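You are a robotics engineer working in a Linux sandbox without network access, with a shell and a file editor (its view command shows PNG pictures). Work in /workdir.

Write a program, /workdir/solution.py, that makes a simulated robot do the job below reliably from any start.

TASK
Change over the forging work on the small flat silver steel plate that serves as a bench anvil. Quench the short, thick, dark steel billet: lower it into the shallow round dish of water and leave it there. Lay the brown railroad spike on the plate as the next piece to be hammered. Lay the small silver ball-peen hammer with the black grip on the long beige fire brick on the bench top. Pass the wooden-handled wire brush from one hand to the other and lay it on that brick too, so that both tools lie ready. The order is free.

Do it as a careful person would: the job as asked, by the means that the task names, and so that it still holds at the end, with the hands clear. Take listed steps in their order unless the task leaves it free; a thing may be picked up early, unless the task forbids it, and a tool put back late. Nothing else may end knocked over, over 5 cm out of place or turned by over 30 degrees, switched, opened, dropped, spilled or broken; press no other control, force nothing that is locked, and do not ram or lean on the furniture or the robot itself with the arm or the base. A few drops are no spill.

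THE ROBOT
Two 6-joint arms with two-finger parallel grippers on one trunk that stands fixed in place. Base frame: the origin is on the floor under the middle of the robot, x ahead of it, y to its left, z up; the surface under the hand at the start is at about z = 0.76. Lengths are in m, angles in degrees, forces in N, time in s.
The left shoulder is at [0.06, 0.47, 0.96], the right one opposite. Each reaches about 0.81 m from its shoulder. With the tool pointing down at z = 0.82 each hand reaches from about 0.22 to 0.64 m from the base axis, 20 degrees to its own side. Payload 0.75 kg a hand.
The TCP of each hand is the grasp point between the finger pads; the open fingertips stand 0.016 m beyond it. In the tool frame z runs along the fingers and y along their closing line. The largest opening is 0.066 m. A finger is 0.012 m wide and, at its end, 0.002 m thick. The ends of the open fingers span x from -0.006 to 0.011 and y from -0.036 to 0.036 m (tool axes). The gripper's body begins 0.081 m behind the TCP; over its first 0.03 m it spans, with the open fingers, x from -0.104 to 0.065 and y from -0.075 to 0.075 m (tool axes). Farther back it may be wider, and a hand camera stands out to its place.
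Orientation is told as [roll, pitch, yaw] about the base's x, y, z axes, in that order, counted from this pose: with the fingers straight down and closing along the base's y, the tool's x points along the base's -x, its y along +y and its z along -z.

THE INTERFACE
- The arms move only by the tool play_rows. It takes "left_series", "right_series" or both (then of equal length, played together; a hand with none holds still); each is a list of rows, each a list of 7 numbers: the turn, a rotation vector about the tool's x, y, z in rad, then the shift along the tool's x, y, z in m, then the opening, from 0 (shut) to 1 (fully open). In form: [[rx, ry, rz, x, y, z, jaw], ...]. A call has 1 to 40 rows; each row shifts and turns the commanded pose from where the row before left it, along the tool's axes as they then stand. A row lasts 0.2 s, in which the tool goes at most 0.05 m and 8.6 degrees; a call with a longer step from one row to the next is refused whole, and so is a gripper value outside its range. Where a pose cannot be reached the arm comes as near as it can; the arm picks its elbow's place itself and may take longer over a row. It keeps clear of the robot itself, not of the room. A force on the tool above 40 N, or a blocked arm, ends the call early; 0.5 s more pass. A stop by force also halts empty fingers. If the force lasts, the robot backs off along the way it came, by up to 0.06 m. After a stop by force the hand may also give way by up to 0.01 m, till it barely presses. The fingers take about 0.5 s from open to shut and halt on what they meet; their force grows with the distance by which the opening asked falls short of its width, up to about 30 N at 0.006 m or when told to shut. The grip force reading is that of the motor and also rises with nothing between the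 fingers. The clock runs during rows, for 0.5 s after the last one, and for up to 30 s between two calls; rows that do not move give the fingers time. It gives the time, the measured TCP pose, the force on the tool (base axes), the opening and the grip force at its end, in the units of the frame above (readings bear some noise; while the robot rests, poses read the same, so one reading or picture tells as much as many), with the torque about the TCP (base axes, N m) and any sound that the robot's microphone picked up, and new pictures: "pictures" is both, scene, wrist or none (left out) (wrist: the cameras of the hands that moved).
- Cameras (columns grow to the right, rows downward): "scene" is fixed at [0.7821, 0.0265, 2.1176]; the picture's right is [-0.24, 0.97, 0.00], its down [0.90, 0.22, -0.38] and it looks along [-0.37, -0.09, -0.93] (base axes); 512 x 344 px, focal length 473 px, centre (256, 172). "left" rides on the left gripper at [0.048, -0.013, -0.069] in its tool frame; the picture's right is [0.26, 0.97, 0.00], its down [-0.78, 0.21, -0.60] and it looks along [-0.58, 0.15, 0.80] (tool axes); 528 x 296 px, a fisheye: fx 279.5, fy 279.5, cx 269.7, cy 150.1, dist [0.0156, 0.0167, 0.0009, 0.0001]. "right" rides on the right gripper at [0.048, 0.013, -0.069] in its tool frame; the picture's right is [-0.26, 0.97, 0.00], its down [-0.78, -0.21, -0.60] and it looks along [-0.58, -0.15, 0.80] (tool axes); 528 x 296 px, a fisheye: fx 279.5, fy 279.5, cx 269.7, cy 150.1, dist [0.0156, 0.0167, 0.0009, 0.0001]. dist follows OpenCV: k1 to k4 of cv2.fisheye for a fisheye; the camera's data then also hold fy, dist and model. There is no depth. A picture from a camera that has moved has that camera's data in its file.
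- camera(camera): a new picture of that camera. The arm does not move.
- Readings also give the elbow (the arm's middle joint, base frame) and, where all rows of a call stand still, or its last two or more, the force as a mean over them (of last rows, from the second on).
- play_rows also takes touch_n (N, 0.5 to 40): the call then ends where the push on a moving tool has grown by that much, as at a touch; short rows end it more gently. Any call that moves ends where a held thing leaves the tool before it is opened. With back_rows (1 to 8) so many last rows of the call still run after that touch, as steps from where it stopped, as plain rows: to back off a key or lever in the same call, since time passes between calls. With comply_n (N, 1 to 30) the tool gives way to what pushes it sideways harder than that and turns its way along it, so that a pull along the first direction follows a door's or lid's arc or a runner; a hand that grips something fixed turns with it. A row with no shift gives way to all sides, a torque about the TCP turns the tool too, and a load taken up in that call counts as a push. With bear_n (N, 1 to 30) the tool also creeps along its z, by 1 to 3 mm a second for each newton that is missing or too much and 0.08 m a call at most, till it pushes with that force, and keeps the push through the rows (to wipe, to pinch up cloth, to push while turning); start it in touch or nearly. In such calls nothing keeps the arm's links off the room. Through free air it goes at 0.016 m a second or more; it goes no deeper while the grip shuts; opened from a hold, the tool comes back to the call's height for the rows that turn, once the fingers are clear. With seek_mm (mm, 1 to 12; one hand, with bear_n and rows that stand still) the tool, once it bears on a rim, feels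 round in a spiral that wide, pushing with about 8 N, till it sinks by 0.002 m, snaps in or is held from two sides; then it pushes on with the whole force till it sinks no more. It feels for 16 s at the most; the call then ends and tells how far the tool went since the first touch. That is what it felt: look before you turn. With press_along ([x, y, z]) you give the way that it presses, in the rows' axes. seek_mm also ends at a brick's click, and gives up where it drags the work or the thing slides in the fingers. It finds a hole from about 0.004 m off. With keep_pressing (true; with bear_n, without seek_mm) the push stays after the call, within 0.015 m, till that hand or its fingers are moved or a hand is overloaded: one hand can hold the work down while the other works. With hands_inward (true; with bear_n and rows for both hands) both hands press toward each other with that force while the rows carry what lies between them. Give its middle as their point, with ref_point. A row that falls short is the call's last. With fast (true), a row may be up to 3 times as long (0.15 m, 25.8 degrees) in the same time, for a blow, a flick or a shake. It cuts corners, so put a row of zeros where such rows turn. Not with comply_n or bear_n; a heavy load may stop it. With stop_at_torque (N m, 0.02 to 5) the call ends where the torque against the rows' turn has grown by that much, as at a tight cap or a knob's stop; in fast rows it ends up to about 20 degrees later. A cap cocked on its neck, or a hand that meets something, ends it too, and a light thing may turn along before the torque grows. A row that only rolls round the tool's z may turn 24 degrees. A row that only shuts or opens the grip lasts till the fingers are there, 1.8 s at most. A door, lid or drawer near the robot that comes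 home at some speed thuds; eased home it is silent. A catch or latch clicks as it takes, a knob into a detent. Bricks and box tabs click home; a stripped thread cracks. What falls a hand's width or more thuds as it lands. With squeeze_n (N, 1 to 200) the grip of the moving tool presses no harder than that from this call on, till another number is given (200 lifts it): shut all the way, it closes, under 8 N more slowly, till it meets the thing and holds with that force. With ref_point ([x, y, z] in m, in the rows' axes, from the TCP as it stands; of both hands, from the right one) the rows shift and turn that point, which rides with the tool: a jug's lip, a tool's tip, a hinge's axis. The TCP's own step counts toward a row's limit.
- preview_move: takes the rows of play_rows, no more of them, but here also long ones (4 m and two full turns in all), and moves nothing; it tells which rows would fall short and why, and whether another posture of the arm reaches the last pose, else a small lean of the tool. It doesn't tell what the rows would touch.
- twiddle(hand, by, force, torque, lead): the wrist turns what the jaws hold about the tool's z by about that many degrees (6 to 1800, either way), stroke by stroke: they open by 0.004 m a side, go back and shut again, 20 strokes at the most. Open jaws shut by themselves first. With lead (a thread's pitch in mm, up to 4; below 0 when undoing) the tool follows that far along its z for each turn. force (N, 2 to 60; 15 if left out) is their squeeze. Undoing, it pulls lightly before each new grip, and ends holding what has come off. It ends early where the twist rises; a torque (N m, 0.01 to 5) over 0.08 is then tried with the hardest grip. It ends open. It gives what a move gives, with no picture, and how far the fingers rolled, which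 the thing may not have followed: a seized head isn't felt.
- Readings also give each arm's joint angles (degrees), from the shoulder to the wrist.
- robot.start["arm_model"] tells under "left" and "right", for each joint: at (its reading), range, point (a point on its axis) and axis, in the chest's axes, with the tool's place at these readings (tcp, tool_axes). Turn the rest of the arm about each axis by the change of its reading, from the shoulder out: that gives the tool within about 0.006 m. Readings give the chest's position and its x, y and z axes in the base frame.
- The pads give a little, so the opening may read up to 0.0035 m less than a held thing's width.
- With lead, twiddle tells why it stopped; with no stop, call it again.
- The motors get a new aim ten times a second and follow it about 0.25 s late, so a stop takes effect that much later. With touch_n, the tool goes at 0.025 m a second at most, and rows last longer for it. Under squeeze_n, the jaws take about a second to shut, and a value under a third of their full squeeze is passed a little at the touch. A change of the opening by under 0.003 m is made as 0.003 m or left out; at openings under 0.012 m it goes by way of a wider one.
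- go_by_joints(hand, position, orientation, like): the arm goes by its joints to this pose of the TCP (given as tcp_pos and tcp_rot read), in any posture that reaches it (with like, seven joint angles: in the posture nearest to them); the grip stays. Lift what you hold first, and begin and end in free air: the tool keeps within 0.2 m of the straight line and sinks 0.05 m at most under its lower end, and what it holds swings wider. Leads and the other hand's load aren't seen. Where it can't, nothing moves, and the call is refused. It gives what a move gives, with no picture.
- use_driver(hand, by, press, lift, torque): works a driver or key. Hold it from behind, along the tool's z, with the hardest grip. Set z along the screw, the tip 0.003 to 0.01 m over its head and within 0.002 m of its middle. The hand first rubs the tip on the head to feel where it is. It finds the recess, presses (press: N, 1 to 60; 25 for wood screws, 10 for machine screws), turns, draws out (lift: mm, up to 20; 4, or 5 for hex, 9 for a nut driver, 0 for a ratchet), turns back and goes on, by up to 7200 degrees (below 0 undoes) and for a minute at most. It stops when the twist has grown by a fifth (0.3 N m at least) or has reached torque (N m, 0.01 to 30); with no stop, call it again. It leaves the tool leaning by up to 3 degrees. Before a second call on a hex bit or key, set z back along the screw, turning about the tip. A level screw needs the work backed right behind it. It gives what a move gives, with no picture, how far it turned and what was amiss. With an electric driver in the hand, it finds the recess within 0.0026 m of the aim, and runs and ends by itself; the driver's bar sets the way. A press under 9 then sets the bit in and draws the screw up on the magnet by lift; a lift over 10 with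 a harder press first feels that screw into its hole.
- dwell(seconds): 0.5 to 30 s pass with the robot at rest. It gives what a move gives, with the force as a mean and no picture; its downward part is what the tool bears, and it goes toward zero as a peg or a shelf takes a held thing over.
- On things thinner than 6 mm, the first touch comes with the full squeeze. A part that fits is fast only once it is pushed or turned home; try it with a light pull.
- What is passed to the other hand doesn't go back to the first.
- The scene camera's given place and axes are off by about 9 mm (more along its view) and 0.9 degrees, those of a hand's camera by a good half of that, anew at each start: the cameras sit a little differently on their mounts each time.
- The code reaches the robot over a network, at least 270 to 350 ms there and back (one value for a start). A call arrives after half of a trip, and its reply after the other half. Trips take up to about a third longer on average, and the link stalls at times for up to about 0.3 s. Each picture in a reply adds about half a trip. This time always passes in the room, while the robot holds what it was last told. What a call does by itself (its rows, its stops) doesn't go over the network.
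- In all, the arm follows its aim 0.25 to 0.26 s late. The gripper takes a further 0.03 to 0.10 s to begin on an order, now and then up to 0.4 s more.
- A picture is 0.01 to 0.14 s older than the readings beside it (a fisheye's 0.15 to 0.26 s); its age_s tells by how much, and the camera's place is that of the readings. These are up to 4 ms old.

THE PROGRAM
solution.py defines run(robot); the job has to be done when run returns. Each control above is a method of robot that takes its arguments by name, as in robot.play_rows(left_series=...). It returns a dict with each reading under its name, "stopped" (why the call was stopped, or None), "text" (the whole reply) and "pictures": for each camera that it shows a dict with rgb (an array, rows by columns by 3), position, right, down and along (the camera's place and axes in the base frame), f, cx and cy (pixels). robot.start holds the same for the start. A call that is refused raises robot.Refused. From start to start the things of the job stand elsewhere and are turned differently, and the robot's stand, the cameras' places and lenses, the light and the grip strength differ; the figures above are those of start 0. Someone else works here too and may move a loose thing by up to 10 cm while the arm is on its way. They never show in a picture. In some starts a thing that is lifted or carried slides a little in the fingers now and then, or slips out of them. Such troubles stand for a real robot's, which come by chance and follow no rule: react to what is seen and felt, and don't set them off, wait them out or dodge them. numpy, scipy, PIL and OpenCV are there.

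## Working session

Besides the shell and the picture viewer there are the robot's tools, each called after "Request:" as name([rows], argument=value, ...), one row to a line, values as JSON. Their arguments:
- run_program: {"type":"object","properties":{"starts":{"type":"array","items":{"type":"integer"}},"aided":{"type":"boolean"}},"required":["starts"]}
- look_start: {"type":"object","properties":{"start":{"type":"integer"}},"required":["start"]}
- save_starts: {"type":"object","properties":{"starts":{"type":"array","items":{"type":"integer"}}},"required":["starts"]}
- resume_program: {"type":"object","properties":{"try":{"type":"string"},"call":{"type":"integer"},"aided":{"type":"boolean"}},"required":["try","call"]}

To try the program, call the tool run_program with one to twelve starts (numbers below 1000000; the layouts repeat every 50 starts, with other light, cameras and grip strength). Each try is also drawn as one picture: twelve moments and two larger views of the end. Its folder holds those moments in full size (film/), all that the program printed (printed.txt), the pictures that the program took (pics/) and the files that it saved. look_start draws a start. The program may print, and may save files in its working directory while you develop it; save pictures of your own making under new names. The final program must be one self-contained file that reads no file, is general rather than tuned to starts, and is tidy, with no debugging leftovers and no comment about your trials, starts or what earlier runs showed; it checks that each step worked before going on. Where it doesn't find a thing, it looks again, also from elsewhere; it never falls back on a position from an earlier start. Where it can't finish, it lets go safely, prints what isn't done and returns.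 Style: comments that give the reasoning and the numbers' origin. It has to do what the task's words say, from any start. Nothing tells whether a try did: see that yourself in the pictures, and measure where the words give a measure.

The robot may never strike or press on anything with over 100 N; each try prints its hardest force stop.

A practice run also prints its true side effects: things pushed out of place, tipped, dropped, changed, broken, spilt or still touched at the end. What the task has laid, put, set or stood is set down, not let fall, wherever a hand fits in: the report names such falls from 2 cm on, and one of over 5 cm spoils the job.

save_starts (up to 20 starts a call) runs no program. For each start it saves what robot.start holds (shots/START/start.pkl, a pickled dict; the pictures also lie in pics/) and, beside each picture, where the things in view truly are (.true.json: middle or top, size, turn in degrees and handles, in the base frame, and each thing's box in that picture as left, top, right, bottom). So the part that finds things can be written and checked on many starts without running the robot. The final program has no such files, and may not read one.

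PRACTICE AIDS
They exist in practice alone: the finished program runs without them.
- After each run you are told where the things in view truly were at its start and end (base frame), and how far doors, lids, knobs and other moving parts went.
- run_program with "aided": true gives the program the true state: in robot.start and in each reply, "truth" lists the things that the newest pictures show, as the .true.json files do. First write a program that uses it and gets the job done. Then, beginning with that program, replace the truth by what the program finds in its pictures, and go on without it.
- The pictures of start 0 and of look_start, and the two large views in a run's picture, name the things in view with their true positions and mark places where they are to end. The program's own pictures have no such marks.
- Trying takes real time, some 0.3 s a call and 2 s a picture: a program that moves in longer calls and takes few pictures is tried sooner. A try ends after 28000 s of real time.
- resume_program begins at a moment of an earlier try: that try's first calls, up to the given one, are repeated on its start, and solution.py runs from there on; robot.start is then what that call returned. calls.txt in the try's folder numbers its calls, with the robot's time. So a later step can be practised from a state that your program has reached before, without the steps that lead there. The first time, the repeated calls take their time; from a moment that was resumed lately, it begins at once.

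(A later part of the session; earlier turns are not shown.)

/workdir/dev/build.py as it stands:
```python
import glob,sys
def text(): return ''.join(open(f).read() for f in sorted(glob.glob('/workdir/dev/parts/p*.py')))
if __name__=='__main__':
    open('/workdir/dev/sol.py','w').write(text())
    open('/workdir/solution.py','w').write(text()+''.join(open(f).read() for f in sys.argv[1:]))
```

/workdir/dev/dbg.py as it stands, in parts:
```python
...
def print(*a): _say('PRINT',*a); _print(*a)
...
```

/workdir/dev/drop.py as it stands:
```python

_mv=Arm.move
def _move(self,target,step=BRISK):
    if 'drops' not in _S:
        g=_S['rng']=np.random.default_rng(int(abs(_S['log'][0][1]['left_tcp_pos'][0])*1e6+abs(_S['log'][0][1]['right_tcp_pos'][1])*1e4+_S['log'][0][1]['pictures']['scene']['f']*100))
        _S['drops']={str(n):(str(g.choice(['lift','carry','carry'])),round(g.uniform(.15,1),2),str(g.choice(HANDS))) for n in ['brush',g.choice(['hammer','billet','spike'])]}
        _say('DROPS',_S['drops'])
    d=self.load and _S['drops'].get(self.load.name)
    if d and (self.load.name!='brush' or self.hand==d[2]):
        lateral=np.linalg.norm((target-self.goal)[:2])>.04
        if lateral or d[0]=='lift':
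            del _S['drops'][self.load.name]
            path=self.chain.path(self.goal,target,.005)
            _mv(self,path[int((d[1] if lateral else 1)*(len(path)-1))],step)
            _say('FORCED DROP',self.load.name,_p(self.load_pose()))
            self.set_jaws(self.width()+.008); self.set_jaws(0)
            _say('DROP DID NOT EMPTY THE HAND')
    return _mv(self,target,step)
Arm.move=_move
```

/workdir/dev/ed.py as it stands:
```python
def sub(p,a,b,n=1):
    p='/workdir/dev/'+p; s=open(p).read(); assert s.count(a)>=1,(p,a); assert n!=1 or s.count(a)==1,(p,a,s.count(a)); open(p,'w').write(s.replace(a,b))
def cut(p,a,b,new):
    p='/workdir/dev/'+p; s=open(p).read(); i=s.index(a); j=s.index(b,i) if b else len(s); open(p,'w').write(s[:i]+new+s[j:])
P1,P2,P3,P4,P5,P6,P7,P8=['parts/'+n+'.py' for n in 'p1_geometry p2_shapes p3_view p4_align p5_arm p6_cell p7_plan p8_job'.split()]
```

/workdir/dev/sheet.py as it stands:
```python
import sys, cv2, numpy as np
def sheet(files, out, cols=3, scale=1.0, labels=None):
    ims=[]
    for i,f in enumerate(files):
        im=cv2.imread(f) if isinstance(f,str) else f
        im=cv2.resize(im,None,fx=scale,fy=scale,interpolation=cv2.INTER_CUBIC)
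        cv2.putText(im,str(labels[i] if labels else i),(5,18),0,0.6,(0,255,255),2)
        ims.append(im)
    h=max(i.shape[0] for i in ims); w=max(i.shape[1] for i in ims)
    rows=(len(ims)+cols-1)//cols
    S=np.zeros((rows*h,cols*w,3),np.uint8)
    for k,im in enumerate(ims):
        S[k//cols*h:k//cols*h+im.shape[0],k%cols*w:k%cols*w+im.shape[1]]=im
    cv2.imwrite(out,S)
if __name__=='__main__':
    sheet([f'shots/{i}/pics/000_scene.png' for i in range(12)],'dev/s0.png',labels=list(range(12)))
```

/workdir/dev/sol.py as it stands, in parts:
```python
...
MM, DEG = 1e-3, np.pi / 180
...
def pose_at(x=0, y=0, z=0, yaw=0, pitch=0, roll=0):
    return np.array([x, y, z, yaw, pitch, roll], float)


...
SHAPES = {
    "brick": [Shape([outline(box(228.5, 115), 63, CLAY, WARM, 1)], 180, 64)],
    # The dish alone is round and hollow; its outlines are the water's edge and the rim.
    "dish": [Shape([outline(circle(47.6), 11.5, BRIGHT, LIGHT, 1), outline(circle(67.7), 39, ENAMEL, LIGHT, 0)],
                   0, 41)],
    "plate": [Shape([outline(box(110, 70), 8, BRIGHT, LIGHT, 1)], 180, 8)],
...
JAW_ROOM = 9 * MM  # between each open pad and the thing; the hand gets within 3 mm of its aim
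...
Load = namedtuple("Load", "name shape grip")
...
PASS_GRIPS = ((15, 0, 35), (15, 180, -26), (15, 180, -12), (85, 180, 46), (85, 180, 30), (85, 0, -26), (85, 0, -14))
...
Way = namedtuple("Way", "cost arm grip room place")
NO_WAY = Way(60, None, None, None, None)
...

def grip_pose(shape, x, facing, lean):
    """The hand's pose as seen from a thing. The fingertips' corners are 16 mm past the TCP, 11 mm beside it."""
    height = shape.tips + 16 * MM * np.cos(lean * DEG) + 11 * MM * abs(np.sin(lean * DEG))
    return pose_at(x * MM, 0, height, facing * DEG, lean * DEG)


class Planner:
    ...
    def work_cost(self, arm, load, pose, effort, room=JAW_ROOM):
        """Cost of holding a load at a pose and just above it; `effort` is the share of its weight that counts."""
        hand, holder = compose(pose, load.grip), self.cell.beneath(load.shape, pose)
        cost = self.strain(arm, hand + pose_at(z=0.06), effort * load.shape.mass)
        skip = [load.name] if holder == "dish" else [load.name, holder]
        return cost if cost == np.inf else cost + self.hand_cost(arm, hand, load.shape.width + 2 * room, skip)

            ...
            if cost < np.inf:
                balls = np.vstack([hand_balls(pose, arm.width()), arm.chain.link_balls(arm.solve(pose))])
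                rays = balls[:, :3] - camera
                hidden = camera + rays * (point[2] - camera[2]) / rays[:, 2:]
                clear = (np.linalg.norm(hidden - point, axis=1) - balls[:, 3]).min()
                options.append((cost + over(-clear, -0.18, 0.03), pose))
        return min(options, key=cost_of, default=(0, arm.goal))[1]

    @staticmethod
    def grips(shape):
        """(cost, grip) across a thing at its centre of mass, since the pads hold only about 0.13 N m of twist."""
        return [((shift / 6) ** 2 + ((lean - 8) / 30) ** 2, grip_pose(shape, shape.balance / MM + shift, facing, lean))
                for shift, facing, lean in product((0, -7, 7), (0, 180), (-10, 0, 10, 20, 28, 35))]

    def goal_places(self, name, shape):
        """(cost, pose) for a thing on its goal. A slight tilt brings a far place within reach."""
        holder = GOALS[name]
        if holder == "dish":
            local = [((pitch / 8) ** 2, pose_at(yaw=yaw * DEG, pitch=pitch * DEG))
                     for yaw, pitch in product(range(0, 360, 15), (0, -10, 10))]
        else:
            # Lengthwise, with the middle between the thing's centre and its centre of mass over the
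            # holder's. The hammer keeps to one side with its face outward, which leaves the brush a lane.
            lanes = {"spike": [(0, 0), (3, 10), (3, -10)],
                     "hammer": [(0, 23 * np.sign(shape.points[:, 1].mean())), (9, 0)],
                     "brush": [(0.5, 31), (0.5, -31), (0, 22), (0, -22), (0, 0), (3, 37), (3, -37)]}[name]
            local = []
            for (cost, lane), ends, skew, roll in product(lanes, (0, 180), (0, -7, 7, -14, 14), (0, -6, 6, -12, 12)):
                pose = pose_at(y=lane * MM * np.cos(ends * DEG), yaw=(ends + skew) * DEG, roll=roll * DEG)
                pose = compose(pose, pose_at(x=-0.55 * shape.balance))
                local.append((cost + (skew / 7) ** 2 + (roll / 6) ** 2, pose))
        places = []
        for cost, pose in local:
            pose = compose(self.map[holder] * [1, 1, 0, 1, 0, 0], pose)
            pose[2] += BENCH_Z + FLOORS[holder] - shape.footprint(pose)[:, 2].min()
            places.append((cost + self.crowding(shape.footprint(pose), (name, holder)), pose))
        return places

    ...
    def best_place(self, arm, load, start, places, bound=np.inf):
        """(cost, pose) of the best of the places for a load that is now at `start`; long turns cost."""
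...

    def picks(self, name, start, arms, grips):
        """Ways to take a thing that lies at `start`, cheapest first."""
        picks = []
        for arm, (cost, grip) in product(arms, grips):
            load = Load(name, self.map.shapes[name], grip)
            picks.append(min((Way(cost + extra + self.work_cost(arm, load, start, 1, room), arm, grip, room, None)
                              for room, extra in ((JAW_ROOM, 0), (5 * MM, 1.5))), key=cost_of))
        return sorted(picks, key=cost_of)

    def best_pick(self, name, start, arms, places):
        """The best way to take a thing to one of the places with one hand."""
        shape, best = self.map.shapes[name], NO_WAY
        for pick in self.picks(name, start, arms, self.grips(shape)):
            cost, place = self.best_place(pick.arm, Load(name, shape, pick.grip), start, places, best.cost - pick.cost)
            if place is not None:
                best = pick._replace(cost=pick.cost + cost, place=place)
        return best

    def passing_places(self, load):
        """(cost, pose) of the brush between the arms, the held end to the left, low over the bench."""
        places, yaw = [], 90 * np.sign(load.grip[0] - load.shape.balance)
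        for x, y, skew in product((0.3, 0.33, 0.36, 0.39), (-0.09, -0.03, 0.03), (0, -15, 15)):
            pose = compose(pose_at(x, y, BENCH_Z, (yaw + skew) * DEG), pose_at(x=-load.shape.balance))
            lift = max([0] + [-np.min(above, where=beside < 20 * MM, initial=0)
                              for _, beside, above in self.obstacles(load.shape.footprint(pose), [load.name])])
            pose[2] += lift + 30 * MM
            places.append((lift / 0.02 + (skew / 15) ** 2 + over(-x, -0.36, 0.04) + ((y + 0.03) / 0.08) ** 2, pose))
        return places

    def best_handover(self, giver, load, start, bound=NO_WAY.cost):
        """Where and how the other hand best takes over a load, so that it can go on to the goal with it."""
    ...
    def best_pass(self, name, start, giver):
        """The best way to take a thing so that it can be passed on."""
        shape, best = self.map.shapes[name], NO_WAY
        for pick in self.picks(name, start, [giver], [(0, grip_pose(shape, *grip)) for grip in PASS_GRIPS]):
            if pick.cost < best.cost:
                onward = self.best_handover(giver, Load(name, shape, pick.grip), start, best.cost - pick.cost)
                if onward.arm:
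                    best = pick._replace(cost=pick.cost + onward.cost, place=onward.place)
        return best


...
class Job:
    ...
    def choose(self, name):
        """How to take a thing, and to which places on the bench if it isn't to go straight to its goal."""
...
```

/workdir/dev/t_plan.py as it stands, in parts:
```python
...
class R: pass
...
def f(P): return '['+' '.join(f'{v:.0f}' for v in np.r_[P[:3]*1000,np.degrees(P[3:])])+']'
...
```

View /workdir/dev/a.png

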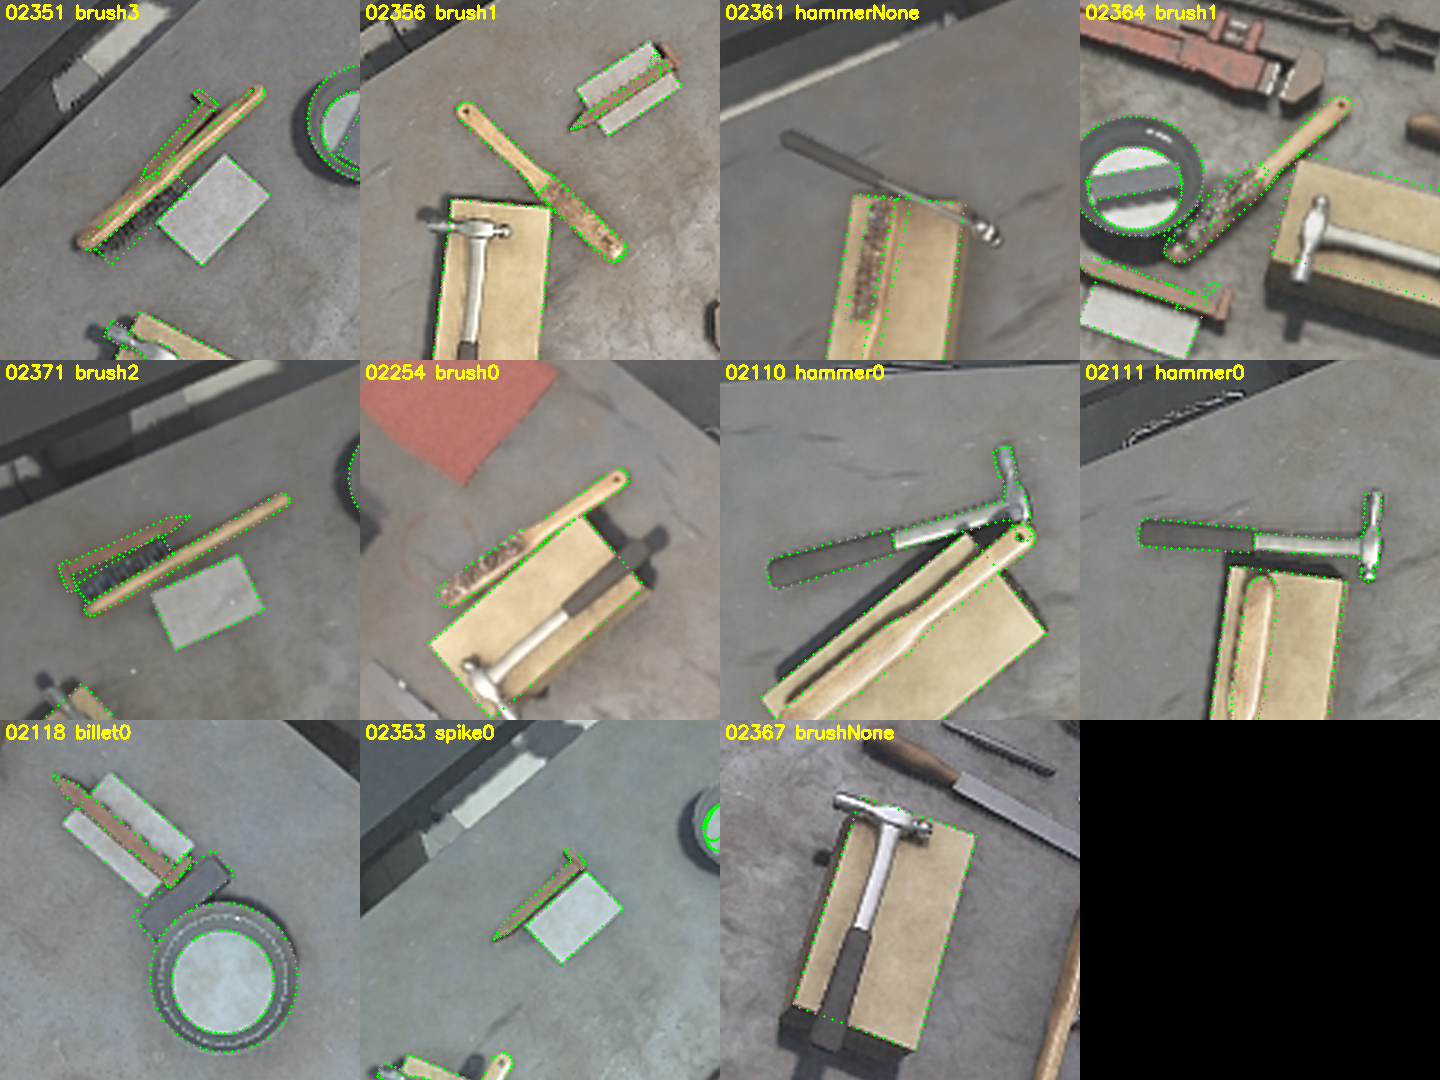

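```bash
cd /workdir/dev && cp -r parts old/parts_v8 && cat t_plan3.py | head -40 && cat > edit15.py <<'EOF'
from ed import *
sub(P7,'''def grip_pose(shape, x, facing, lean):
    """The hand's pose as seen from a thing. The fingertips' corners are 16 mm past the TCP, 11 mm beside it."""
    height = shape.tips + 16 * MM * np.cos(lean * DEG) + 11 * MM * abs(np.sin(lean * DEG))
    return pose_at(x * MM, 0, height, facing * DEG, lean * DEG)
''','''def grip_pose(shape, x, facing, lean, rise=0):
    """The hand's pose as seen from a thing. The fingertips' corners are 16 mm past the TCP, 11 mm beside it."""
    height = shape.tips + (rise + 16 * np.cos(lean * DEG) + 11 * abs(np.sin(lean * DEG))) * MM
    return pose_at(x * MM, 0, height, facing * DEG, lean * DEG)
''')
cut(P7,'''    @staticmethod
    def grips(shape):''','''    def goal_places''','''    @staticmethod
    def grips(shape):
        """(cost, grip) across a thing, cheapest first; best is a deep grip at its centre of mass.

        Where a neighbour leaves the fingers no room, they may go along the thing till it twists the
        pads with 0.05 N m, or up till 9 mm of it are left between them.
        """
        shifts = [shift for shift in (0, -7, 7, -14, 14, -22, 22, 35, 48) if 9.81 * shape.mass * abs(shift) * MM < 0.05]
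        rises = [rise for rise in (0, 6, 12) if shape.top - shape.tips - rise * MM > 7 * MM]
        return sorted(((min((shift / 6) ** 2, 8 + abs(shift) / 6) + 1.5 * rise + ((lean - 8) / 30) ** 2,
                        grip_pose(shape, shape.balance / MM + shift, facing, lean, rise))
                       for shift, rise, facing, lean in product(shifts, rises, (0, 180), (-10, 0, 10, 20, 28, 35))),
                      key=cost_of)

''')
cut(P7,'''    def picks(self''','''    def passing_places''','''    def taking(self, arm, load, start, cost=0):
        """The way to take a thing that lies at `start` with a grip; between close neighbours the jaws open less."""
        return min((Way(cost + extra + self.work_cost(arm, load, start, 1, room), arm, load.grip, room, None)
                    for room, extra in ((JAW_ROOM, 0), (5 * MM, 1.5))), key=cost_of)

    def best_pick(self, name, start, arms, places):
        """The best way to take a thing to one of the places with one hand."""
        shape, best = self.map.shapes[name], NO_WAY
        for (cost, grip), arm in product(self.grips(shape), arms):
            if cost < best.cost:
                load = Load(name, shape, grip)
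                pick = self.taking(arm, load, start, cost)
                onward, place = self.best_place(arm, load, start, places, best.cost - pick.cost)
                if place is not None:
                    best = pick._replace(cost=pick.cost + onward, place=place)
        return best

''')
cut(P7,'''        shape, best = self.map.shapes[name], NO_WAY
        for pick in self.picks(name, start, [giver]''','''                if onward.arm:''','''        shape, best = self.map.shapes[name], NO_WAY
        for load in (Load(name, shape, grip_pose(shape, *grip)) for grip in PASS_GRIPS):
            pick = self.taking(giver, load, start)
            if pick.cost < best.cost:
                onward = self.best_handover(giver, load, start, best.cost - pick.cost)
''')
EOF
cat t_plan.py; cat common.py
```

```text
from t_plan import *
def wr(a,P): q=np.degrees(a.solve(P)); return f'e{q[2]:.0f} w{q[4]:.0f} r{q[5]:.0f}'
def gs(g): return f'({g[0]*1000:.0f},{np.degrees(g[4]):.0f})'
var=int(sys.argv[1])
for s in map(int,sys.argv[2:]) if sys.argv[2:] else range(40):
    j=job(s); line=f'{s:2d}'; t0=time.time(); P=j.plan
    for n in GOALS:
        sh=SHAPES[n][var if n=='brush' else 0]; j.map.put(n,sh,j.map[n],LEVEL); line+=f' | {n[:3]}'
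        for k in range(3):
            try: w,places=j.choose(n)
            except Trouble as e: line+=' NO WAY'; break
            line+=f' {w.cost:.1f} {w.arm.hand[0]}'
            if not places: break
            line+=f' RELAY({j.direct_way(n,j.map[n]).cost:.0f}) {f(w.place)[1:-9]}'; j.map.put(n,sh,w.place,LEVEL); j.relayed.add(n)
        p=w.place
        if n=='brush':
            h=P.best_handover(w.arm,Load(n,sh,w.grip),j.map[n]); c,p=P.best_place(j.right,Load(n,sh,h.grip),h.place,P.goal_places(n,sh)); rel=relative(j.map['brick'],p)
            line+=f' {gs(w.grip)} {wr(w.arm,compose(j.map[n],w.grip))} > {gs(h.grip)} lay {c:.1f} {wr(j.right,compose(p,h.grip))} v{rel[1]*1000:.0f} s{np.degrees(wrap(rel[3],np.pi)):.0f} t{np.degrees(np.abs(rel[4:]).max()):.0f}'
        j.map.put(n,sh,pose_at(*p[:2],BENCH_Z+FLOORS[GOALS[n]],p[3]),LEVEL)
    print(line,round(time.time()-t0),flush=True)
from common import *
class R: pass
def job(s):
    r=R(); r.start=start(s); j=Job(r); T=truth(s)
    for n in SHAPES: j.map.put(n,SHAPES[n][0],tpose(T,n),LEVEL)
    rep=dict(r.start)
    for a in j.cell.arms:
        q=np.zeros(7); q[a.chain.joints]=np.degrees(a.solve(a.rest_pose)); rep[a.hand+'_joint angles']=q
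    j.cell.reply=rep
    return j
LEVEL=LEVEL
def f(P): return '['+' '.join(f'{v:.0f}' for v in np.r_[P[:3]*1000,np.degrees(P[3:])])+']'
if __name__=='__main__':
  for s in map(int,sys.argv[1:]) if sys.argv[1:] else range(40):
    j=job(s); line=f'{s:2d}'; t0=time.time()
    for n in GOALS:
        sh=SHAPES[n][0]; places=j.plan.goal_places(n,sh)
        c,a,g,room=j.plan.best_pass(j.left,j.right) if n=='brush' else j.plan.best_pick(n,j.cell.arms,places)
        if c==np.inf: line+=f' | {n} INF'; continue
        line+=f' | {c:4.1f} {a.hand[0]} u{g[0]*1000:.0f} l{np.degrees(g[4]):.0f} r{room*1000:.0f}'
        if n=='brush': a=j.right; x,fc=max(PASS_GRIPS,key=lambda o:abs(o[0]-g[0])); g=grip_pose(sh,x,fc,PASS_LEAN)
        p=j.plan.best_place(a,Load(n,sh,g),j.map[n],places)[1]; rel=relative(j.map[GOALS[n]],p)
        line+=f' e{np.degrees(a.solve(compose(p,g))[2]):.0f} '+(f'v{rel[1]*1000:.0f} s{np.degrees(wrap(rel[3],np.pi)):.0f}' if GOALS[n]=='brick' else '')+f' t{np.degrees(np.abs(rel[4:]).max()):.0f}'
        j.map.put(n,sh,pose_at(*p[:2],BENCH_Z+FLOORS[GOALS[n]],p[3]),LEVEL)
    print(line,round(time.time()-t0),flush=True)
import sys; sys.path.insert(0,'/workdir/dev')
import build; open('/workdir/dev/sol.py','w').write(build.text())
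from sol import *
import pickle,glob,time
from truth import truth,start
from sheet import sheet
np.set_printoptions(legacy="1.25",precision=1,suppress=True,linewidth=220)
NAMES={'brick':'large fire brick','dish':'flux dish','plate':'steel plate','billet':'steel billet','brush':'wire brush','spike':'railroad spike','hammer':'ball-peen hammer'}
def tpose(T,n):
    if isinstance(T,list): T={t['name']:t for t in T}
    t=T.get(NAMES[n])
    if t is None: return None
    a=np.radians(t['yaw']); p=np.array(t['centre'][:2]); v=np.array([-np.sin(a),np.cos(a)])
    if n=='spike': p=p-0.0073*v
    if n=='hammer': p=p+0.0125*v; a+=np.pi
    return pose_at(*p,t['foot_top_z'][0] if n!='hammer' else t['centre'][2]-.01,a)
def load(d): return pickle.load(open(d+'/log.pkl','rb'))
def draw(view,fit):
    im=view.picture['rgb'][...,::-1].copy(); im=cv2.resize(im,None,fx=2,fy=2,interpolation=cv2.INTER_CUBIC)
    m=cv2.resize(view.clear,None,fx=2,fy=2)<.5; im[m]=im[m]//2+[40,0,0]
    P=fit.edges(fit.y[None])[0][0]
    for p,vo,vi in zip(P,fit.votes,fit.visible):
        if vi: cv2.circle(im,(int(p[0]*2+1),int(p[1]*2+1)),1,(0,255,0) if vo>.3 else (0,0,255),-1)
    return im
```

```bash
cd /workdir/dev && (timeout 280 python3 t_plan3.py 0 0 1 2 3 4 5 6 7 > /tmp/old_plan.txt); python3 edit15.py && sed -i 's/till 9 mm of it are left/till 7 mm of it are left/' parts/p7_plan.py && (timeout 280 python3 t_plan3.py 0 0 1 2 3 4 5 6 7 > /tmp/new_plan.txt); cat /tmp/old_plan.txt; echo; cat /tmp/new_plan.txt
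```

```text
 0 | ham 0.1 r | bru 2.7 l (85,30) e145 w26 r-127 > (15,-26) lay 1.1 e102 w41 r110 v31 s0 t0 | bil 2.4 r RELAY(17) 280 80 760 0.0 l | spi 0.0 r 7
 1 | ham 0.0 r | bru 2.8 l (15,35) e131 w23 r-122 > (85,-26) lay 1.9 e64 w70 r75 v-31 s0 t6 | bil 2.7 l | spi 0.2 l 4
 2 | ham 0.5 r | bru 1.7 l (15,35) e122 w21 r-109 > (85,46) lay 0.9 e120 w38 r118 v-31 s0 t0 | bil 3.0 r RELAY(21) 280 80 760 0.0 l | spi 0.0 r 6
 3 | ham 0.1 r | bru 3.0 l (15,35) e138 w26 r-131 > (85,-26) lay 1.8 e66 w76 r62 v31 s0 t6 | bil 0.0 l | spi 0.0 l 3
 4 | ham 0.7 r | bru 2.4 l (85,-26) e130 w32 r71 > (15,35) lay 1.3 e96 w33 r66 v-31 s0 t0 | bil 1.4 l | spi 0.8 l 4
 5 | ham 1.4 r | bru 10.2 l (15,35) e122 w16 r-106 > (85,-26) lay 8.8 e58 w65 r77 v33 s-7 t12 | bil 2.8 l | spi 0.9 r 8
 6 | ham 0.3 r | bru 4.3 l (15,35) e138 w26 r-131 > (85,46) lay 2.7 e64 w74 r106 v-31 s0 t0 | bil 0.0 l | spi 0.0 l 4
 7 | ham 0.0 r | bru 1.7 l (15,35) e136 w30 r-130 > (85,-26) lay 0.5 e106 w47 r93 v31 s0 t0 | bil 2.8 l | spi 0.2 l 3

 0 | ham 0.1 r | bru 2.7 l (85,30) e145 w26 r-127 > (15,-26) lay 1.1 e102 w41 r110 v31 s0 t0 | bil 2.4 r RELAY(17) 280 80 760 0.0 l | spi 0.0 r 9
 1 | ham 0.0 r | bru 2.8 l (15,35) e131 w23 r-122 > (85,-26) lay 1.9 e64 w70 r75 v-31 s0 t6 | bil 2.7 l | spi 0.2 l 4
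 2 | ham 0.5 r | bru 1.7 l (15,35) e122 w21 r-109 > (85,46) lay 0.9 e120 w38 r118 v-31 s0 t0 | bil 3.0 r RELAY(21) 280 80 760 0.0 l | spi 0.0 r 6
 3 | ham 0.1 r | bru 3.0 l (15,35) e138 w26 r-131 > (85,-26) lay 1.8 e66 w76 r62 v31 s0 t6 | bil 0.0 l | spi 0.0 l 3
 4 | ham 0.7 r | bru 2.4 l (85,-26) e130 w32 r71 > (15,35) lay 1.3 e96 w33 r66 v-31 s0 t0 | bil 1.4 l | spi 0.8 l 4
 5 | ham 1.4 r | bru 10.2 l (15,35) e122 w16 r-106 > (85,-26) lay 8.8 e58 w65 r77 v33 s-7 t12 | bil 2.8 l | spi 0.9 r 8
 6 | ham 0.3 r | bru 4.3 l (15,35) e138 w26 r-131 > (85,46) lay 2.7 e64 w74 r106 v-31 s0 t0 | bil 0.0 l | spi 0.0 l 4
 7 | ham 0.0 r | bru 1.7 l (15,35) e136 w30 r-130 > (85,-26) lay 0.5 e106 w47 r93 v31 s0 t0 | bil 2.8 l | spi 0.2 l 3
```

```bash
cd /workdir/dev && cat > t_noway2.py <<'EOF'
from t_plan import *
for run,name,x,shapes,passed,reply in pickle.load(open('noway.pkl','rb')):
    if name not in shapes: continue
    L=pickle.load(open(f'../runs/{run}/log.pkl','rb')); r=R(); r.start=L[0][1]; j=Job(r)
    j.map.x=x; j.map.shapes={n:SHAPES[n][k] for n,k in shapes.items()}; j.passed=passed; j.cell.reply=reply
    t0=time.time()
    try:
        w,pl=j.choose(name); print(run,name,f(j.map[name]),'cost %.1f'%w.cost,w.arm.hand,f(w.grip),'room',w.room,'relay' if pl else 'direct',round(time.time()-t0))
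    except Trouble as e: print(run,name,f(j.map[name]),'NO WAY',round(time.time()-t0))
EOF
timeout 560 python3 t_noway2.py
```

```text
023_start51 brush [371 24 760 -93 -0 -0] cost 15.0 left [15 0 25 180 -26 0] room 0.009000000000000001 direct 7
023_start56 brush [455 -81 761 14 -10 3] cost 24.9 right [85 0 24 0 28 0] room 0.005 direct 3
023_start64 brush [559 -51 823 157 6 16] NO WAY 2
023_start71 brush [366 5 856 -90 -32 -17] cost 2.0 right [37 0 25 180 20 0] room 0.009000000000000001 relay 2
022_start54 brush [511 -323 760 -15 -0 0] cost 33.5 right [72 0 40 0 0 0] room 0.005 direct 5
021_start10 hammer [399 -296 760 103 0 -0] NO WAY 4
021_start11 hammer [376 -230 760 63 0 -0] NO WAY 4
021_start18 billet [453 120 904 -8 6 1] cost 0.0 left [0 0 21 0 10 0] room 0.009000000000000001 direct 0
023_start53 spike [371 61 738 86 21 -13] cost 6.5 left [10 0 21 180 20 0] room 0.005 direct 2
```

```bash
cd /workdir/dev && python3 build.py dbg.py drop.py
```

```text
(no output)
```

Request:
run_program(starts=[51,56,64,71,54,69,72,73,74,75], aided=true)

```text
start 51: the program ran to its end; ended at 470 s after 208 calls; force stops 0; side effects: none; picture: runs/024_start51/film.png
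truly, at the start (base frame, m): steel billet middle [0.42, 0.02, 0.779], turned -90.0 degrees; flux dish middle [0.478, 0.206, 0.781], turned 127.0 degrees; railroad spike middle [0.332, 0.031, 0.768], turned 94.0 degrees; steel plate middle [0.42, 0.02, 0.764], turned -90.0 degrees; ball-peen hammer middle [0.31, -0.294, 0.77], turned -90.0 degrees; large fire brick middle [0.535, -0.214, 0.792], turned 107.0 degrees; wire brush middle [0.27, 0.15, 0.78], turned -90.0 degrees
truly, at the end (base frame, m): flux dish middle [0.48, 0.204, 0.781], turned 128.0 degrees; railroad spike middle [0.415, 0.02, 0.776], turned 89.0 degrees; steel plate middle [0.42, 0.021, 0.764], turned -90.0 degrees; ball-peen hammer middle [0.514, -0.251, 0.833], turned -74.0 degrees; large fire brick middle [0.535, -0.214, 0.792], turned 106.0 degrees; wire brush middle [0.574, -0.221, 0.838], turned 99.0 degrees
truly, parts that move: right bench drawer slides from 0 (shut) to 330 (open) mm: 0 at the start, 0 to 0 on the way, 0 at the end; wrench jaw slides from -12 (shut) to 30 (open) mm: -0 at the start, -0 to -0 on the way, -0 at the end; wrench nut turns from -1080 (shut) to 2700 (open) degrees: -0 at the start, -0 to -0 on the way, -0 at the end; box jaw tongs rein turns from -7 (shut) to 28 (open) degrees: -0.1 at the start, -0.1 to -0.1 on the way, -0.1 at the end; left bench drawer slides from 0 (shut) to 330 (open) mm: 0 at the start, 0 to 0 on the way, 0 at the end
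Trouble: the brush has slipped out of the left hand.
Trouble: the spike has slipped out of the left hand.

start 56: the program ran to its end; ended at 408 s after 187 calls; force stops 0; side effects: billet was dropped, not set down; steel billet was let fall 6 cm into its place; picture: runs/024_start56/film.png
truly, at the start (base frame, m): steel billet middle [0.42, 0.07, 0.779], turned -90.0 degrees; flux dish middle [0.527, 0.237, 0.781], turned 78.0 degrees; railroad spike middle [0.323, 0.109, 0.768], turned 93.0 degrees; steel plate middle [0.42, 0.07, 0.764], turned -90.0 degrees; ball-peen hammer middle [0.31, -0.244, 0.77], turned -90.0 degrees; large fire brick middle [0.545, -0.207, 0.792], turned 141.0 degrees; wire brush middle [0.27, 0.2, 0.78], turned -90.0 degrees; right bench drawer middle [0.378, -0.27, 0.644], slid to 0.0 (shut 0.0, open 0.33); pipe wrench middle [0.728, 0.215, 0.773], turned -90.0 degrees
truly, at the end (base frame, m): steel billet middle [0.568, 0.1, 0.771], turned -114.0 degrees; flux dish middle [0.527, 0.237, 0.781], turned 78.0 degrees; railroad spike middle [0.426, 0.059, 0.776], turned 97.0 degrees; steel plate middle [0.42, 0.07, 0.764], turned -90.0 degrees; ball-peen hammer middle [0.547, -0.25, 0.833], turned -40.0 degrees; large fire brick middle [0.545, -0.207, 0.792], turned 141.0 degrees; wire brush middle [0.58, -0.194, 0.838], turned 134.0 degrees
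truly, parts that move: right bench drawer slides from 0 (shut) to 330 (open) mm: 0 at the start, 0 to 0 on the way, 0 at the end; wrench jaw slides from -12 (shut) to 30 (open) mm: -0 at the start, -0 to -0 on the way, -0 at the end; wrench nut turns from -1080 (shut) to 2700 (open) degrees: -0 at the start, -0 to -0 on the way, -0 at the end; box jaw tongs rein turns from -7 (shut) to 28 (open) degrees: -0.1 at the start, -0.1 to -0.1 on the way, -0.1 at the end; left bench drawer slides from 0 (shut) to 330 (open) mm: 0 at the start, 0 to 0 on the way, 0 at the end
Trouble: the brush has slipped out of the left hand.
Trouble: the brush has slipped out of the right hand.
Trouble: the billet has slipped out of the left hand.
Trouble: no way was found to take the billet to the dish.
Trouble: no way was found to take the billet to the dish.
Trouble: no way was found to take the billet to the dish.
Trouble: no way was found to take the billet to the dish.
Trouble: no way was found to take the billet to the dish.
Trouble: no way was found to take the billet to the dish.
Not done: the billet isn't seen to lie on the dish.

start 64: the program ran to its end; ended at 425 s after 164 calls; force stops 0; side effects: brush was dropped, not set down; wire brush was let fall 7 cm into its place; picture: runs/024_start64/film.png
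truly, at the start (base frame, m): steel billet middle [0.42, 0.02, 0.779], turned -90.0 degrees; flux dish middle [0.542, 0.074, 0.781], turned -88.0 degrees; railroad spike middle [0.337, -0.001, 0.768], turned -90.0 degrees; steel plate middle [0.42, 0.02, 0.764], turned -90.0 degrees; ball-peen hammer middle [0.31, -0.294, 0.77], turned -90.0 degrees; large fire brick middle [0.553, -0.191, 0.792], turned -87.0 degrees; wire brush middle [0.361, 0.241, 0.78], turned 57.0 degrees; pipe wrench middle [0.728, 0.165, 0.773], turned -90.0 degrees; right bench drawer middle [0.378, -0.32, 0.644], slid to 0.0 (shut 0.0, open 0.33); wrench nut middle [0.753, 0.035, 0.777], turned to -0.0 degrees (shut -1080.0, open 2700.0); left bench drawer middle [0.378, 0.46, 0.644], slid to 0.0 (shut 0.0, open 0.33)
truly, at the end (base frame, m): steel billet middle [0.543, 0.072, 0.775], turned -59.0 degrees; flux dish middle [0.544, 0.072, 0.781], turned -88.0 degrees; railroad spike middle [0.428, 0.031, 0.776], turned -90.0 degrees; steel plate middle [0.42, 0.02, 0.764], turned -90.0 degrees; ball-peen hammer middle [0.526, -0.218, 0.833], turned -87.0 degrees; large fire brick middle [0.553, -0.191, 0.792], turned -87.0 degrees; wire brush middle [0.498, -0.07, 0.825], turned 105.0 degrees
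truly, parts that move: right bench drawer slides from 0 (shut) to 330 (open) mm: 0 at the start, 0 to 0 on the way, 0 at the end; wrench nut turns from -1080 (shut) to 2700 (open) degrees: -0 at the start, -0 to -0 on the way, -0 at the end; left bench drawer slides from 0 (shut) to 330 (open) mm: 0 at the start, 0 to 0 on the way, 0 at the end; wrench jaw slides from -12 (shut) to 30 (open) mm: -0 at the start, -0 to -0 on the way, -0 at the end; box jaw tongs rein turns from -7 (shut) to 28 (open) degrees: -0.1 at the start, -0.1 to -0.1 on the way, -0.1 at the end; igniter button slides from 0 (shut) to 8 (open) mm: -0 at the start, -0 to -0 on the way, -0 at the end
Trouble: the brush has slipped out of the right hand.
Trouble: no way was found to take the brush to the brick.
Trouble: the spike has slipped out of the right hand.
Trouble: no way was found to take the brush to the brick.
Trouble: no way was found to take the brush to the brick.
Trouble: no way was found to take the brush to the brick.
Trouble: no way was found to take the brush to the brick.
Trouble: no way was found to take the brush to the brick.
Not done: the brush isn't seen to lie on the brick.

start 71: the program ran to its end; ended at 520 s after 211 calls; force stops 0; side effects: wire brush was let fall 4 cm into its place; picture: runs/024_start71/film.png
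truly, at the start (base frame, m): steel billet middle [0.42, 0.02, 0.779], turned -90.0 degrees; flux dish middle [0.39, 0.285, 0.781], turned 78.0 degrees; railroad spike middle [0.33, -0.04, 0.768], turned -91.0 degrees; steel plate middle [0.42, 0.02, 0.764], turned -90.0 degrees; ball-peen hammer middle [0.31, -0.294, 0.77], turned -90.0 degrees; large fire brick middle [0.543, -0.232, 0.792], turned -71.0 degrees; wire brush middle [0.27, 0.15, 0.78], turned -90.0 degrees; right bench drawer middle [0.378, -0.32, 0.644], slid to 0.0 (shut 0.0, open 0.33)
truly, at the end (base frame, m): steel billet middle [0.419, 0.02, 0.779], turned -89.0 degrees; flux dish middle [0.39, 0.285, 0.781], turned 78.0 degrees; railroad spike middle [0.33, -0.04, 0.768], turned -91.0 degrees; steel plate middle [0.422, 0.02, 0.764], turned -89.0 degrees; ball-peen hammer middle [0.522, -0.269, 0.833], turned -72.0 degrees; large fire brick middle [0.543, -0.232, 0.792], turned -71.0 degrees; wire brush middle [0.384, 0.006, 0.779], turned -88.0 degrees
truly, parts that move: right bench drawer slides from 0 (shut) to 330 (open) mm: 0 at the start, 0 to 0 on the way, 0 at the end; wrench jaw slides from -12 (shut) to 30 (open) mm: -0 at the start, -0 to -0 on the way, -0 at the end; wrench nut turns from -1080 (shut) to 2700 (open) degrees: -0 at the start, -0 to -0 on the way, -0 at the end; box jaw tongs rein turns from -7 (shut) to 28 (open) degrees: -0.1 at the start, -0.1 to -0.1 on the way, -0.1 at the end; left bench drawer slides from 0 (shut) to 330 (open) mm: 0 at the start, 0 to 0 on the way, 0 at the end
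Trouble: the brush has slipped out of the left hand.
Trouble: the fingers haven't closed on the brush.
Trouble: no way was found to take the billet to the dish.
Trouble: no way was found to take the billet to the dish.
Trouble: the fingers haven't closed on the brush.
Trouble: the fingers haven't closed on the brush.
Trouble: no way was found to take the billet to the dish.
Trouble: no way was found to take the billet to the dish.
Trouble: the fingers haven't closed on the brush.
Trouble: the fingers haven't closed on the brush.
Trouble: no way was found to take the billet to the dish.
Trouble: no way was found to take the billet to the dish.
Trouble: the fingers haven't closed on the brush.
Trouble: no way was found to take the billet to the dish.
Not done: the brush isn't seen to lie on the brick.
Not done: the billet isn't seen to lie on the dish.
Not done: the spike isn't seen to lie on the plate.

start 54: the program ran to its end; ended at 386 s after 185 calls; force stops 0; side effects: none; picture: runs/024_start54/film.png
truly, at the start (base frame, m): steel billet middle [0.47, 0.12, 0.779], turned -90.0 degrees; flux dish middle [0.618, 0.215, 0.781], turned -98.0 degrees; railroad spike middle [0.456, 0.027, 0.768], turned 176.0 degrees; steel plate middle [0.47, 0.12, 0.764], turned -90.0 degrees; ball-peen hammer middle [0.36, -0.194, 0.77], turned -90.0 degrees; large fire brick middle [0.576, -0.252, 0.792], turned -9.0 degrees; wire brush middle [0.31, 0.145, 0.78], turned 84.0 degrees; right bench drawer middle [0.428, -0.22, 0.644], slid to 0.0 (shut 0.0, open 0.33)
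truly, at the end (base frame, m): flux dish middle [0.623, 0.213, 0.781], turned -98.0 degrees; railroad spike middle [0.467, 0.111, 0.776], turned 90.0 degrees; steel plate middle [0.47, 0.12, 0.764], turned -90.0 degrees; ball-peen hammer middle [0.561, -0.212, 0.833], turned 169.0 degrees; large fire brick middle [0.576, -0.252, 0.792], turned -9.0 degrees; wire brush middle [0.556, -0.28, 0.838], turned -9.0 degrees
truly, parts that move: right bench drawer slides from 0 (shut) to 330 (open) mm: 0 at the start, 0 to 0 on the way, 0 at the end; wrench jaw slides from -12 (shut) to 30 (open) mm: -0 at the start, -0 to -0 on the way, -0 at the end; wrench nut turns from -1080 (shut) to 2700 (open) degrees: -0 at the start, -0 to -0 on the way, -0 at the end; left bench drawer slides from 0 (shut) to 330 (open) mm: 0 at the start, 0 to 0 on the way, 0 at the end; grinder switch turns from -22 (shut) to 22 (open) degrees: -22 at the start, -22 to -22 on the way, -22 at the end; grinding wheel turns from 0 (shut) to 360 (open) degrees: 0 at the start, 0 to 0 on the way, 0 at the end; box jaw tongs rein turns from -7 (shut) to 28 (open) degrees: -0.1 at the start, -0.1 to -0.1 on the way, -0.1 at the end
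Trouble: the brush has slipped out of the right hand.
Trouble: the spike has slipped out of the left hand.

start 69: the program ran to its end; ended at 431 s after 204 calls; force stops 0; side effects: none; picture: runs/024_start69/film.png
truly, at the start (base frame, m): steel billet middle [0.42, -0.03, 0.779], turned -90.0 degrees; flux dish middle [0.59, 0.129, 0.781], turned -180.0 degrees; railroad spike middle [0.317, -0.134, 0.768], turned -2.0 degrees; steel plate middle [0.42, -0.03, 0.764], turned -90.0 degrees; ball-peen hammer middle [0.31, -0.344, 0.77], turned -90.0 degrees; large fire brick middle [0.567, -0.216, 0.792], turned 80.0 degrees; wire brush middle [0.27, 0.1, 0.78], turned -90.0 degrees; pipe wrench middle [0.728, 0.115, 0.773], turned -90.0 degrees
truly, at the end (base frame, m): steel billet middle [0.591, 0.127, 0.775], turned -30.0 degrees; flux dish middle [0.592, 0.128, 0.781], turned -180.0 degrees; railroad spike middle [0.416, -0.033, 0.776], turned 90.0 degrees; steel plate middle [0.418, -0.031, 0.764], turned -90.0 degrees; ball-peen hammer middle [0.534, -0.232, 0.833], turned -101.0 degrees; large fire brick middle [0.567, -0.216, 0.792], turned 80.0 degrees; wire brush middle [0.61, -0.201, 0.842], turned -107.0 degrees
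truly, parts that move: right bench drawer slides from 0 (shut) to 330 (open) mm: 0 at the start, 0 to 0 on the way, 0 at the end; wrench jaw slides from -12 (shut) to 30 (open) mm: -0 at the start, -0 to -0 on the way, -0 at the end; wrench nut turns from -1080 (shut) to 2700 (open) degrees: -0 at the start, -0 to -0 on the way, -0 at the end; box jaw tongs rein turns from -7 (shut) to 28 (open) degrees: -0.1 at the start, -0.1 to -0.1 on the way, -0.1 at the end; left bench drawer slides from 0 (shut) to 330 (open) mm: 0 at the start, 0 to 0 on the way, 0 at the end
Trouble: the brush has slipped out of the right hand.
Trouble: the billet has slipped out of the right hand.

start 72: the program ran to its end; ended at 409 s after 192 calls; force stops 0; side effects: none; picture: runs/024_start72/film.png
truly, at the start (base frame, m): steel billet middle [0.42, -0.03, 0.779], turned -90.0 degrees; flux dish middle [0.516, 0.134, 0.781], turned -150.0 degrees; railroad spike middle [0.343, -0.04, 0.768], turned -95.0 degrees; steel plate middle [0.42, -0.03, 0.764], turned -90.0 degrees; ball-peen hammer middle [0.31, -0.344, 0.77], turned -90.0 degrees; large fire brick middle [0.528, -0.285, 0.792], turned -41.0 degrees; wire brush middle [0.288, 0.214, 0.78], turned 76.0 degrees; pipe wrench middle [0.728, 0.115, 0.773], turned -90.0 degrees
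truly, at the end (base frame, m): steel billet middle [0.521, 0.13, 0.775], turned -62.0 degrees; flux dish middle [0.519, 0.131, 0.781], turned -149.0 degrees; railroad spike middle [0.431, -0.022, 0.776], turned -90.0 degrees; steel plate middle [0.421, -0.029, 0.764], turned -90.0 degrees; ball-peen hammer middle [0.532, -0.327, 0.833], turned -41.0 degrees; large fire brick middle [0.528, -0.285, 0.792], turned -41.0 degrees; wire brush middle [0.542, -0.243, 0.842], turned -44.0 degrees
truly, parts that move: right bench drawer slides from 0 (shut) to 330 (open) mm: 0 at the start, 0 to 0 on the way, 0 at the end; wrench jaw slides from -12 (shut) to 30 (open) mm: -0 at the start, -0 to -0 on the way, -0 at the end; wrench nut turns from -1080 (shut) to 2700 (open) degrees: -0 at the start, -0 to -0 on the way, -0 at the end; box jaw tongs rein turns from -7 (shut) to 28 (open) degrees: -0.1 at the start, -0.1 to -0.1 on the way, -0.1 at the end; left bench drawer slides from 0 (shut) to 330 (open) mm: 0 at the start, 0 to 0 on the way, 0 at the end
Trouble: the brush has slipped out of the right hand.
Trouble: the billet has slipped out of the right hand.

start 73: the program ran to its end; ended at 411 s after 196 calls; force stops 0; side effects: none; picture: runs/024_start73/film.png
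truly, at the start (base frame, m): steel billet middle [0.47, -0.08, 0.779], turned -90.0 degrees; flux dish middle [0.582, 0.094, 0.781], turned -102.0 degrees; railroad spike middle [0.387, -0.101, 0.768], turned -90.0 degrees; steel plate middle [0.47, -0.08, 0.764], turned -90.0 degrees; ball-peen hammer middle [0.36, -0.394, 0.77], turned -90.0 degrees; large fire brick middle [0.595, -0.303, 0.792], turned 35.0 degrees; wire brush middle [0.313, 0.082, 0.78], turned -87.0 degrees; right bench drawer middle [0.428, -0.42, 0.644], slid to 0.0 (shut 0.0, open 0.33)
truly, at the end (base frame, m): steel billet middle [0.586, 0.095, 0.775], turned -44.0 degrees; flux dish middle [0.584, 0.094, 0.781], turned -101.0 degrees; railroad spike middle [0.479, -0.071, 0.776], turned -91.0 degrees; steel plate middle [0.469, -0.081, 0.764], turned -90.0 degrees; ball-peen hammer middle [0.557, -0.288, 0.833], turned -146.0 degrees; large fire brick middle [0.595, -0.303, 0.792], turned 35.0 degrees; wire brush middle [0.633, -0.307, 0.844], turned -143.0 degrees
truly, parts that move: right bench drawer slides from 0 (shut) to 330 (open) mm: 0 at the start, 0 to 0 on the way, 0 at the end; wrench jaw slides from -12 (shut) to 30 (open) mm: -0 at the start, -0 to -0 on the way, -0 at the end; box jaw tongs rein turns from -7 (shut) to 28 (open) degrees: -0.1 at the start, -0.1 to -0.1 on the way, -0.1 at the end; left bench drawer slides from 0 (shut) to 330 (open) mm: 0 at the start, 0 to 0 on the way, 0 at the end; wrench nut turns from -1080 (shut) to 2700 (open) degrees: -0 at the start, -0 to -0 on the way, -0 at the end
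Trouble: the hammer has slipped out of the right hand.
Trouble: the brush has slipped out of the right hand.

start 74: the program ran to its end; ended at 348 s after 171 calls; force stops 0; side effects: none; picture: runs/024_start74/film.png
truly, at the start (base frame, m): steel billet middle [0.42, 0.07, 0.779], turned -90.0 degrees; flux dish middle [0.428, 0.371, 0.781], turned 30.0 degrees; railroad spike middle [0.292, -0.011, 0.768], turned -37.0 degrees; steel plate middle [0.42, 0.07, 0.764], turned -90.0 degrees; ball-peen hammer middle [0.31, -0.244, 0.77], turned -90.0 degrees; large fire brick middle [0.521, -0.277, 0.792], turned -147.0 degrees; wire brush middle [0.299, 0.271, 0.78], turned 90.0 degrees; right bench drawer middle [0.378, -0.27, 0.644], slid to 0.0 (shut 0.0, open 0.33); wrench jaw middle [0.738, 0.032, 0.777], slid to -0.0 (shut -0.012, open 0.03)
truly, at the end (base frame, m): flux dish middle [0.431, 0.37, 0.781], turned 30.0 degrees; railroad spike middle [0.431, 0.072, 0.776], turned -90.0 degrees; steel plate middle [0.42, 0.07, 0.764], turned -90.0 degrees; ball-peen hammer middle [0.482, -0.264, 0.833], turned -148.0 degrees; large fire brick middle [0.521, -0.277, 0.792], turned -147.0 degrees; wire brush middle [0.524, -0.311, 0.842], turned 26.0 degrees
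truly, parts that move: right bench drawer slides from 0 (shut) to 330 (open) mm: 0 at the start, 0 to 0 on the way, 0 at the end; wrench jaw slides from -12 (shut) to 30 (open) mm: -0 at the start, -0 to -0 on the way, -0 at the end; wrench nut turns from -1080 (shut) to 2700 (open) degrees: -0 at the start, -0 to -0 on the way, -0 at the end; left bench drawer slides from 0 (shut) to 330 (open) mm: 0 at the start, 0 to 0 on the way, 0 at the end; box jaw tongs rein turns from -7 (shut) to 28 (open) degrees: -0.1 at the start, -0.1 to -0.1 on the way, -0.1 at the end; grinding wheel turns from 0 (shut) to 360 (open) degrees: 0 at the start, 0 to 0 on the way, 0 at the end; igniter button slides from 0 (shut) to 8 (open) mm: -0 at the start, -0 to -0 on the way, -0 at the end; forge door turns from 0 (shut) to 100 (open) degrees: 0 at the start, 0 to 0 on the way, 0 at the end
Trouble: the brush has slipped out of the right hand.
Trouble: the spike has slipped out of the left hand.

start 75: the program ran to its end; ended at 424 s after 190 calls; force stops 0; side effects: ball peen was dropped, not set down; ball-peen hammer was let fall 9 cm into its place; picture: runs/024_start75/film.png
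truly, at the start (base frame, m): steel billet middle [0.42, -0.03, 0.779], turned -90.0 degrees; flux dish middle [0.421, 0.201, 0.781], turned -113.0 degrees; railroad spike middle [0.342, -0.121, 0.768], turned 84.0 degrees; steel plate middle [0.42, -0.03, 0.764], turned -90.0 degrees; ball-peen hammer middle [0.31, -0.344, 0.77], turned -90.0 degrees; large fire brick middle [0.558, -0.231, 0.792], turned -38.0 degrees; wire brush middle [0.254, 0.222, 0.78], turned -92.0 degrees
truly, at the end (base frame, m): steel billet middle [0.424, 0.198, 0.775], turned -76.0 degrees; flux dish middle [0.424, 0.199, 0.781], turned -113.0 degrees; railroad spike middle [0.417, -0.033, 0.776], turned 90.0 degrees; steel plate middle [0.42, -0.03, 0.764], turned -90.0 degrees; ball-peen hammer middle [0.462, -0.296, 0.77], turned -57.0 degrees; large fire brick middle [0.558, -0.231, 0.792], turned -38.0 degrees; wire brush middle [0.565, -0.263, 0.844], turned 142.0 degrees
truly, parts that move: right bench drawer slides from 0 (shut) to 330 (open) mm: 0 at the start, 0 to 0 on the way, 0 at the end; wrench jaw slides from -12 (shut) to 30 (open) mm: -0 at the start, -0 to -0 on the way, -0 at the end; wrench nut turns from -1080 (shut) to 2700 (open) degrees: -0 at the start, -0 to -0 on the way, -0 at the end; box jaw tongs rein turns from -7 (shut) to 28 (open) degrees: -0.1 at the start, -0.1 to -0.1 on the way, -0.1 at the end; left bench drawer slides from 0 (shut) to 330 (open) mm: 0 at the start, 0 to 0 on the way, 0 at the end
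Trouble: the hammer has slipped out of the right hand.
Trouble: no way was found to take the hammer to the brick.
Trouble: the brush has slipped out of the left hand.
Trouble: no way was found to take the hammer to the brick.
Trouble: no way was found to take the hammer to the brick.
Trouble: no way was found to take the hammer to the brick.
Trouble: no way was found to take the hammer to the brick.
Trouble: no way was found to take the hammer to the brick.
Not done: the hammer isn't seen to lie on the brick.
```

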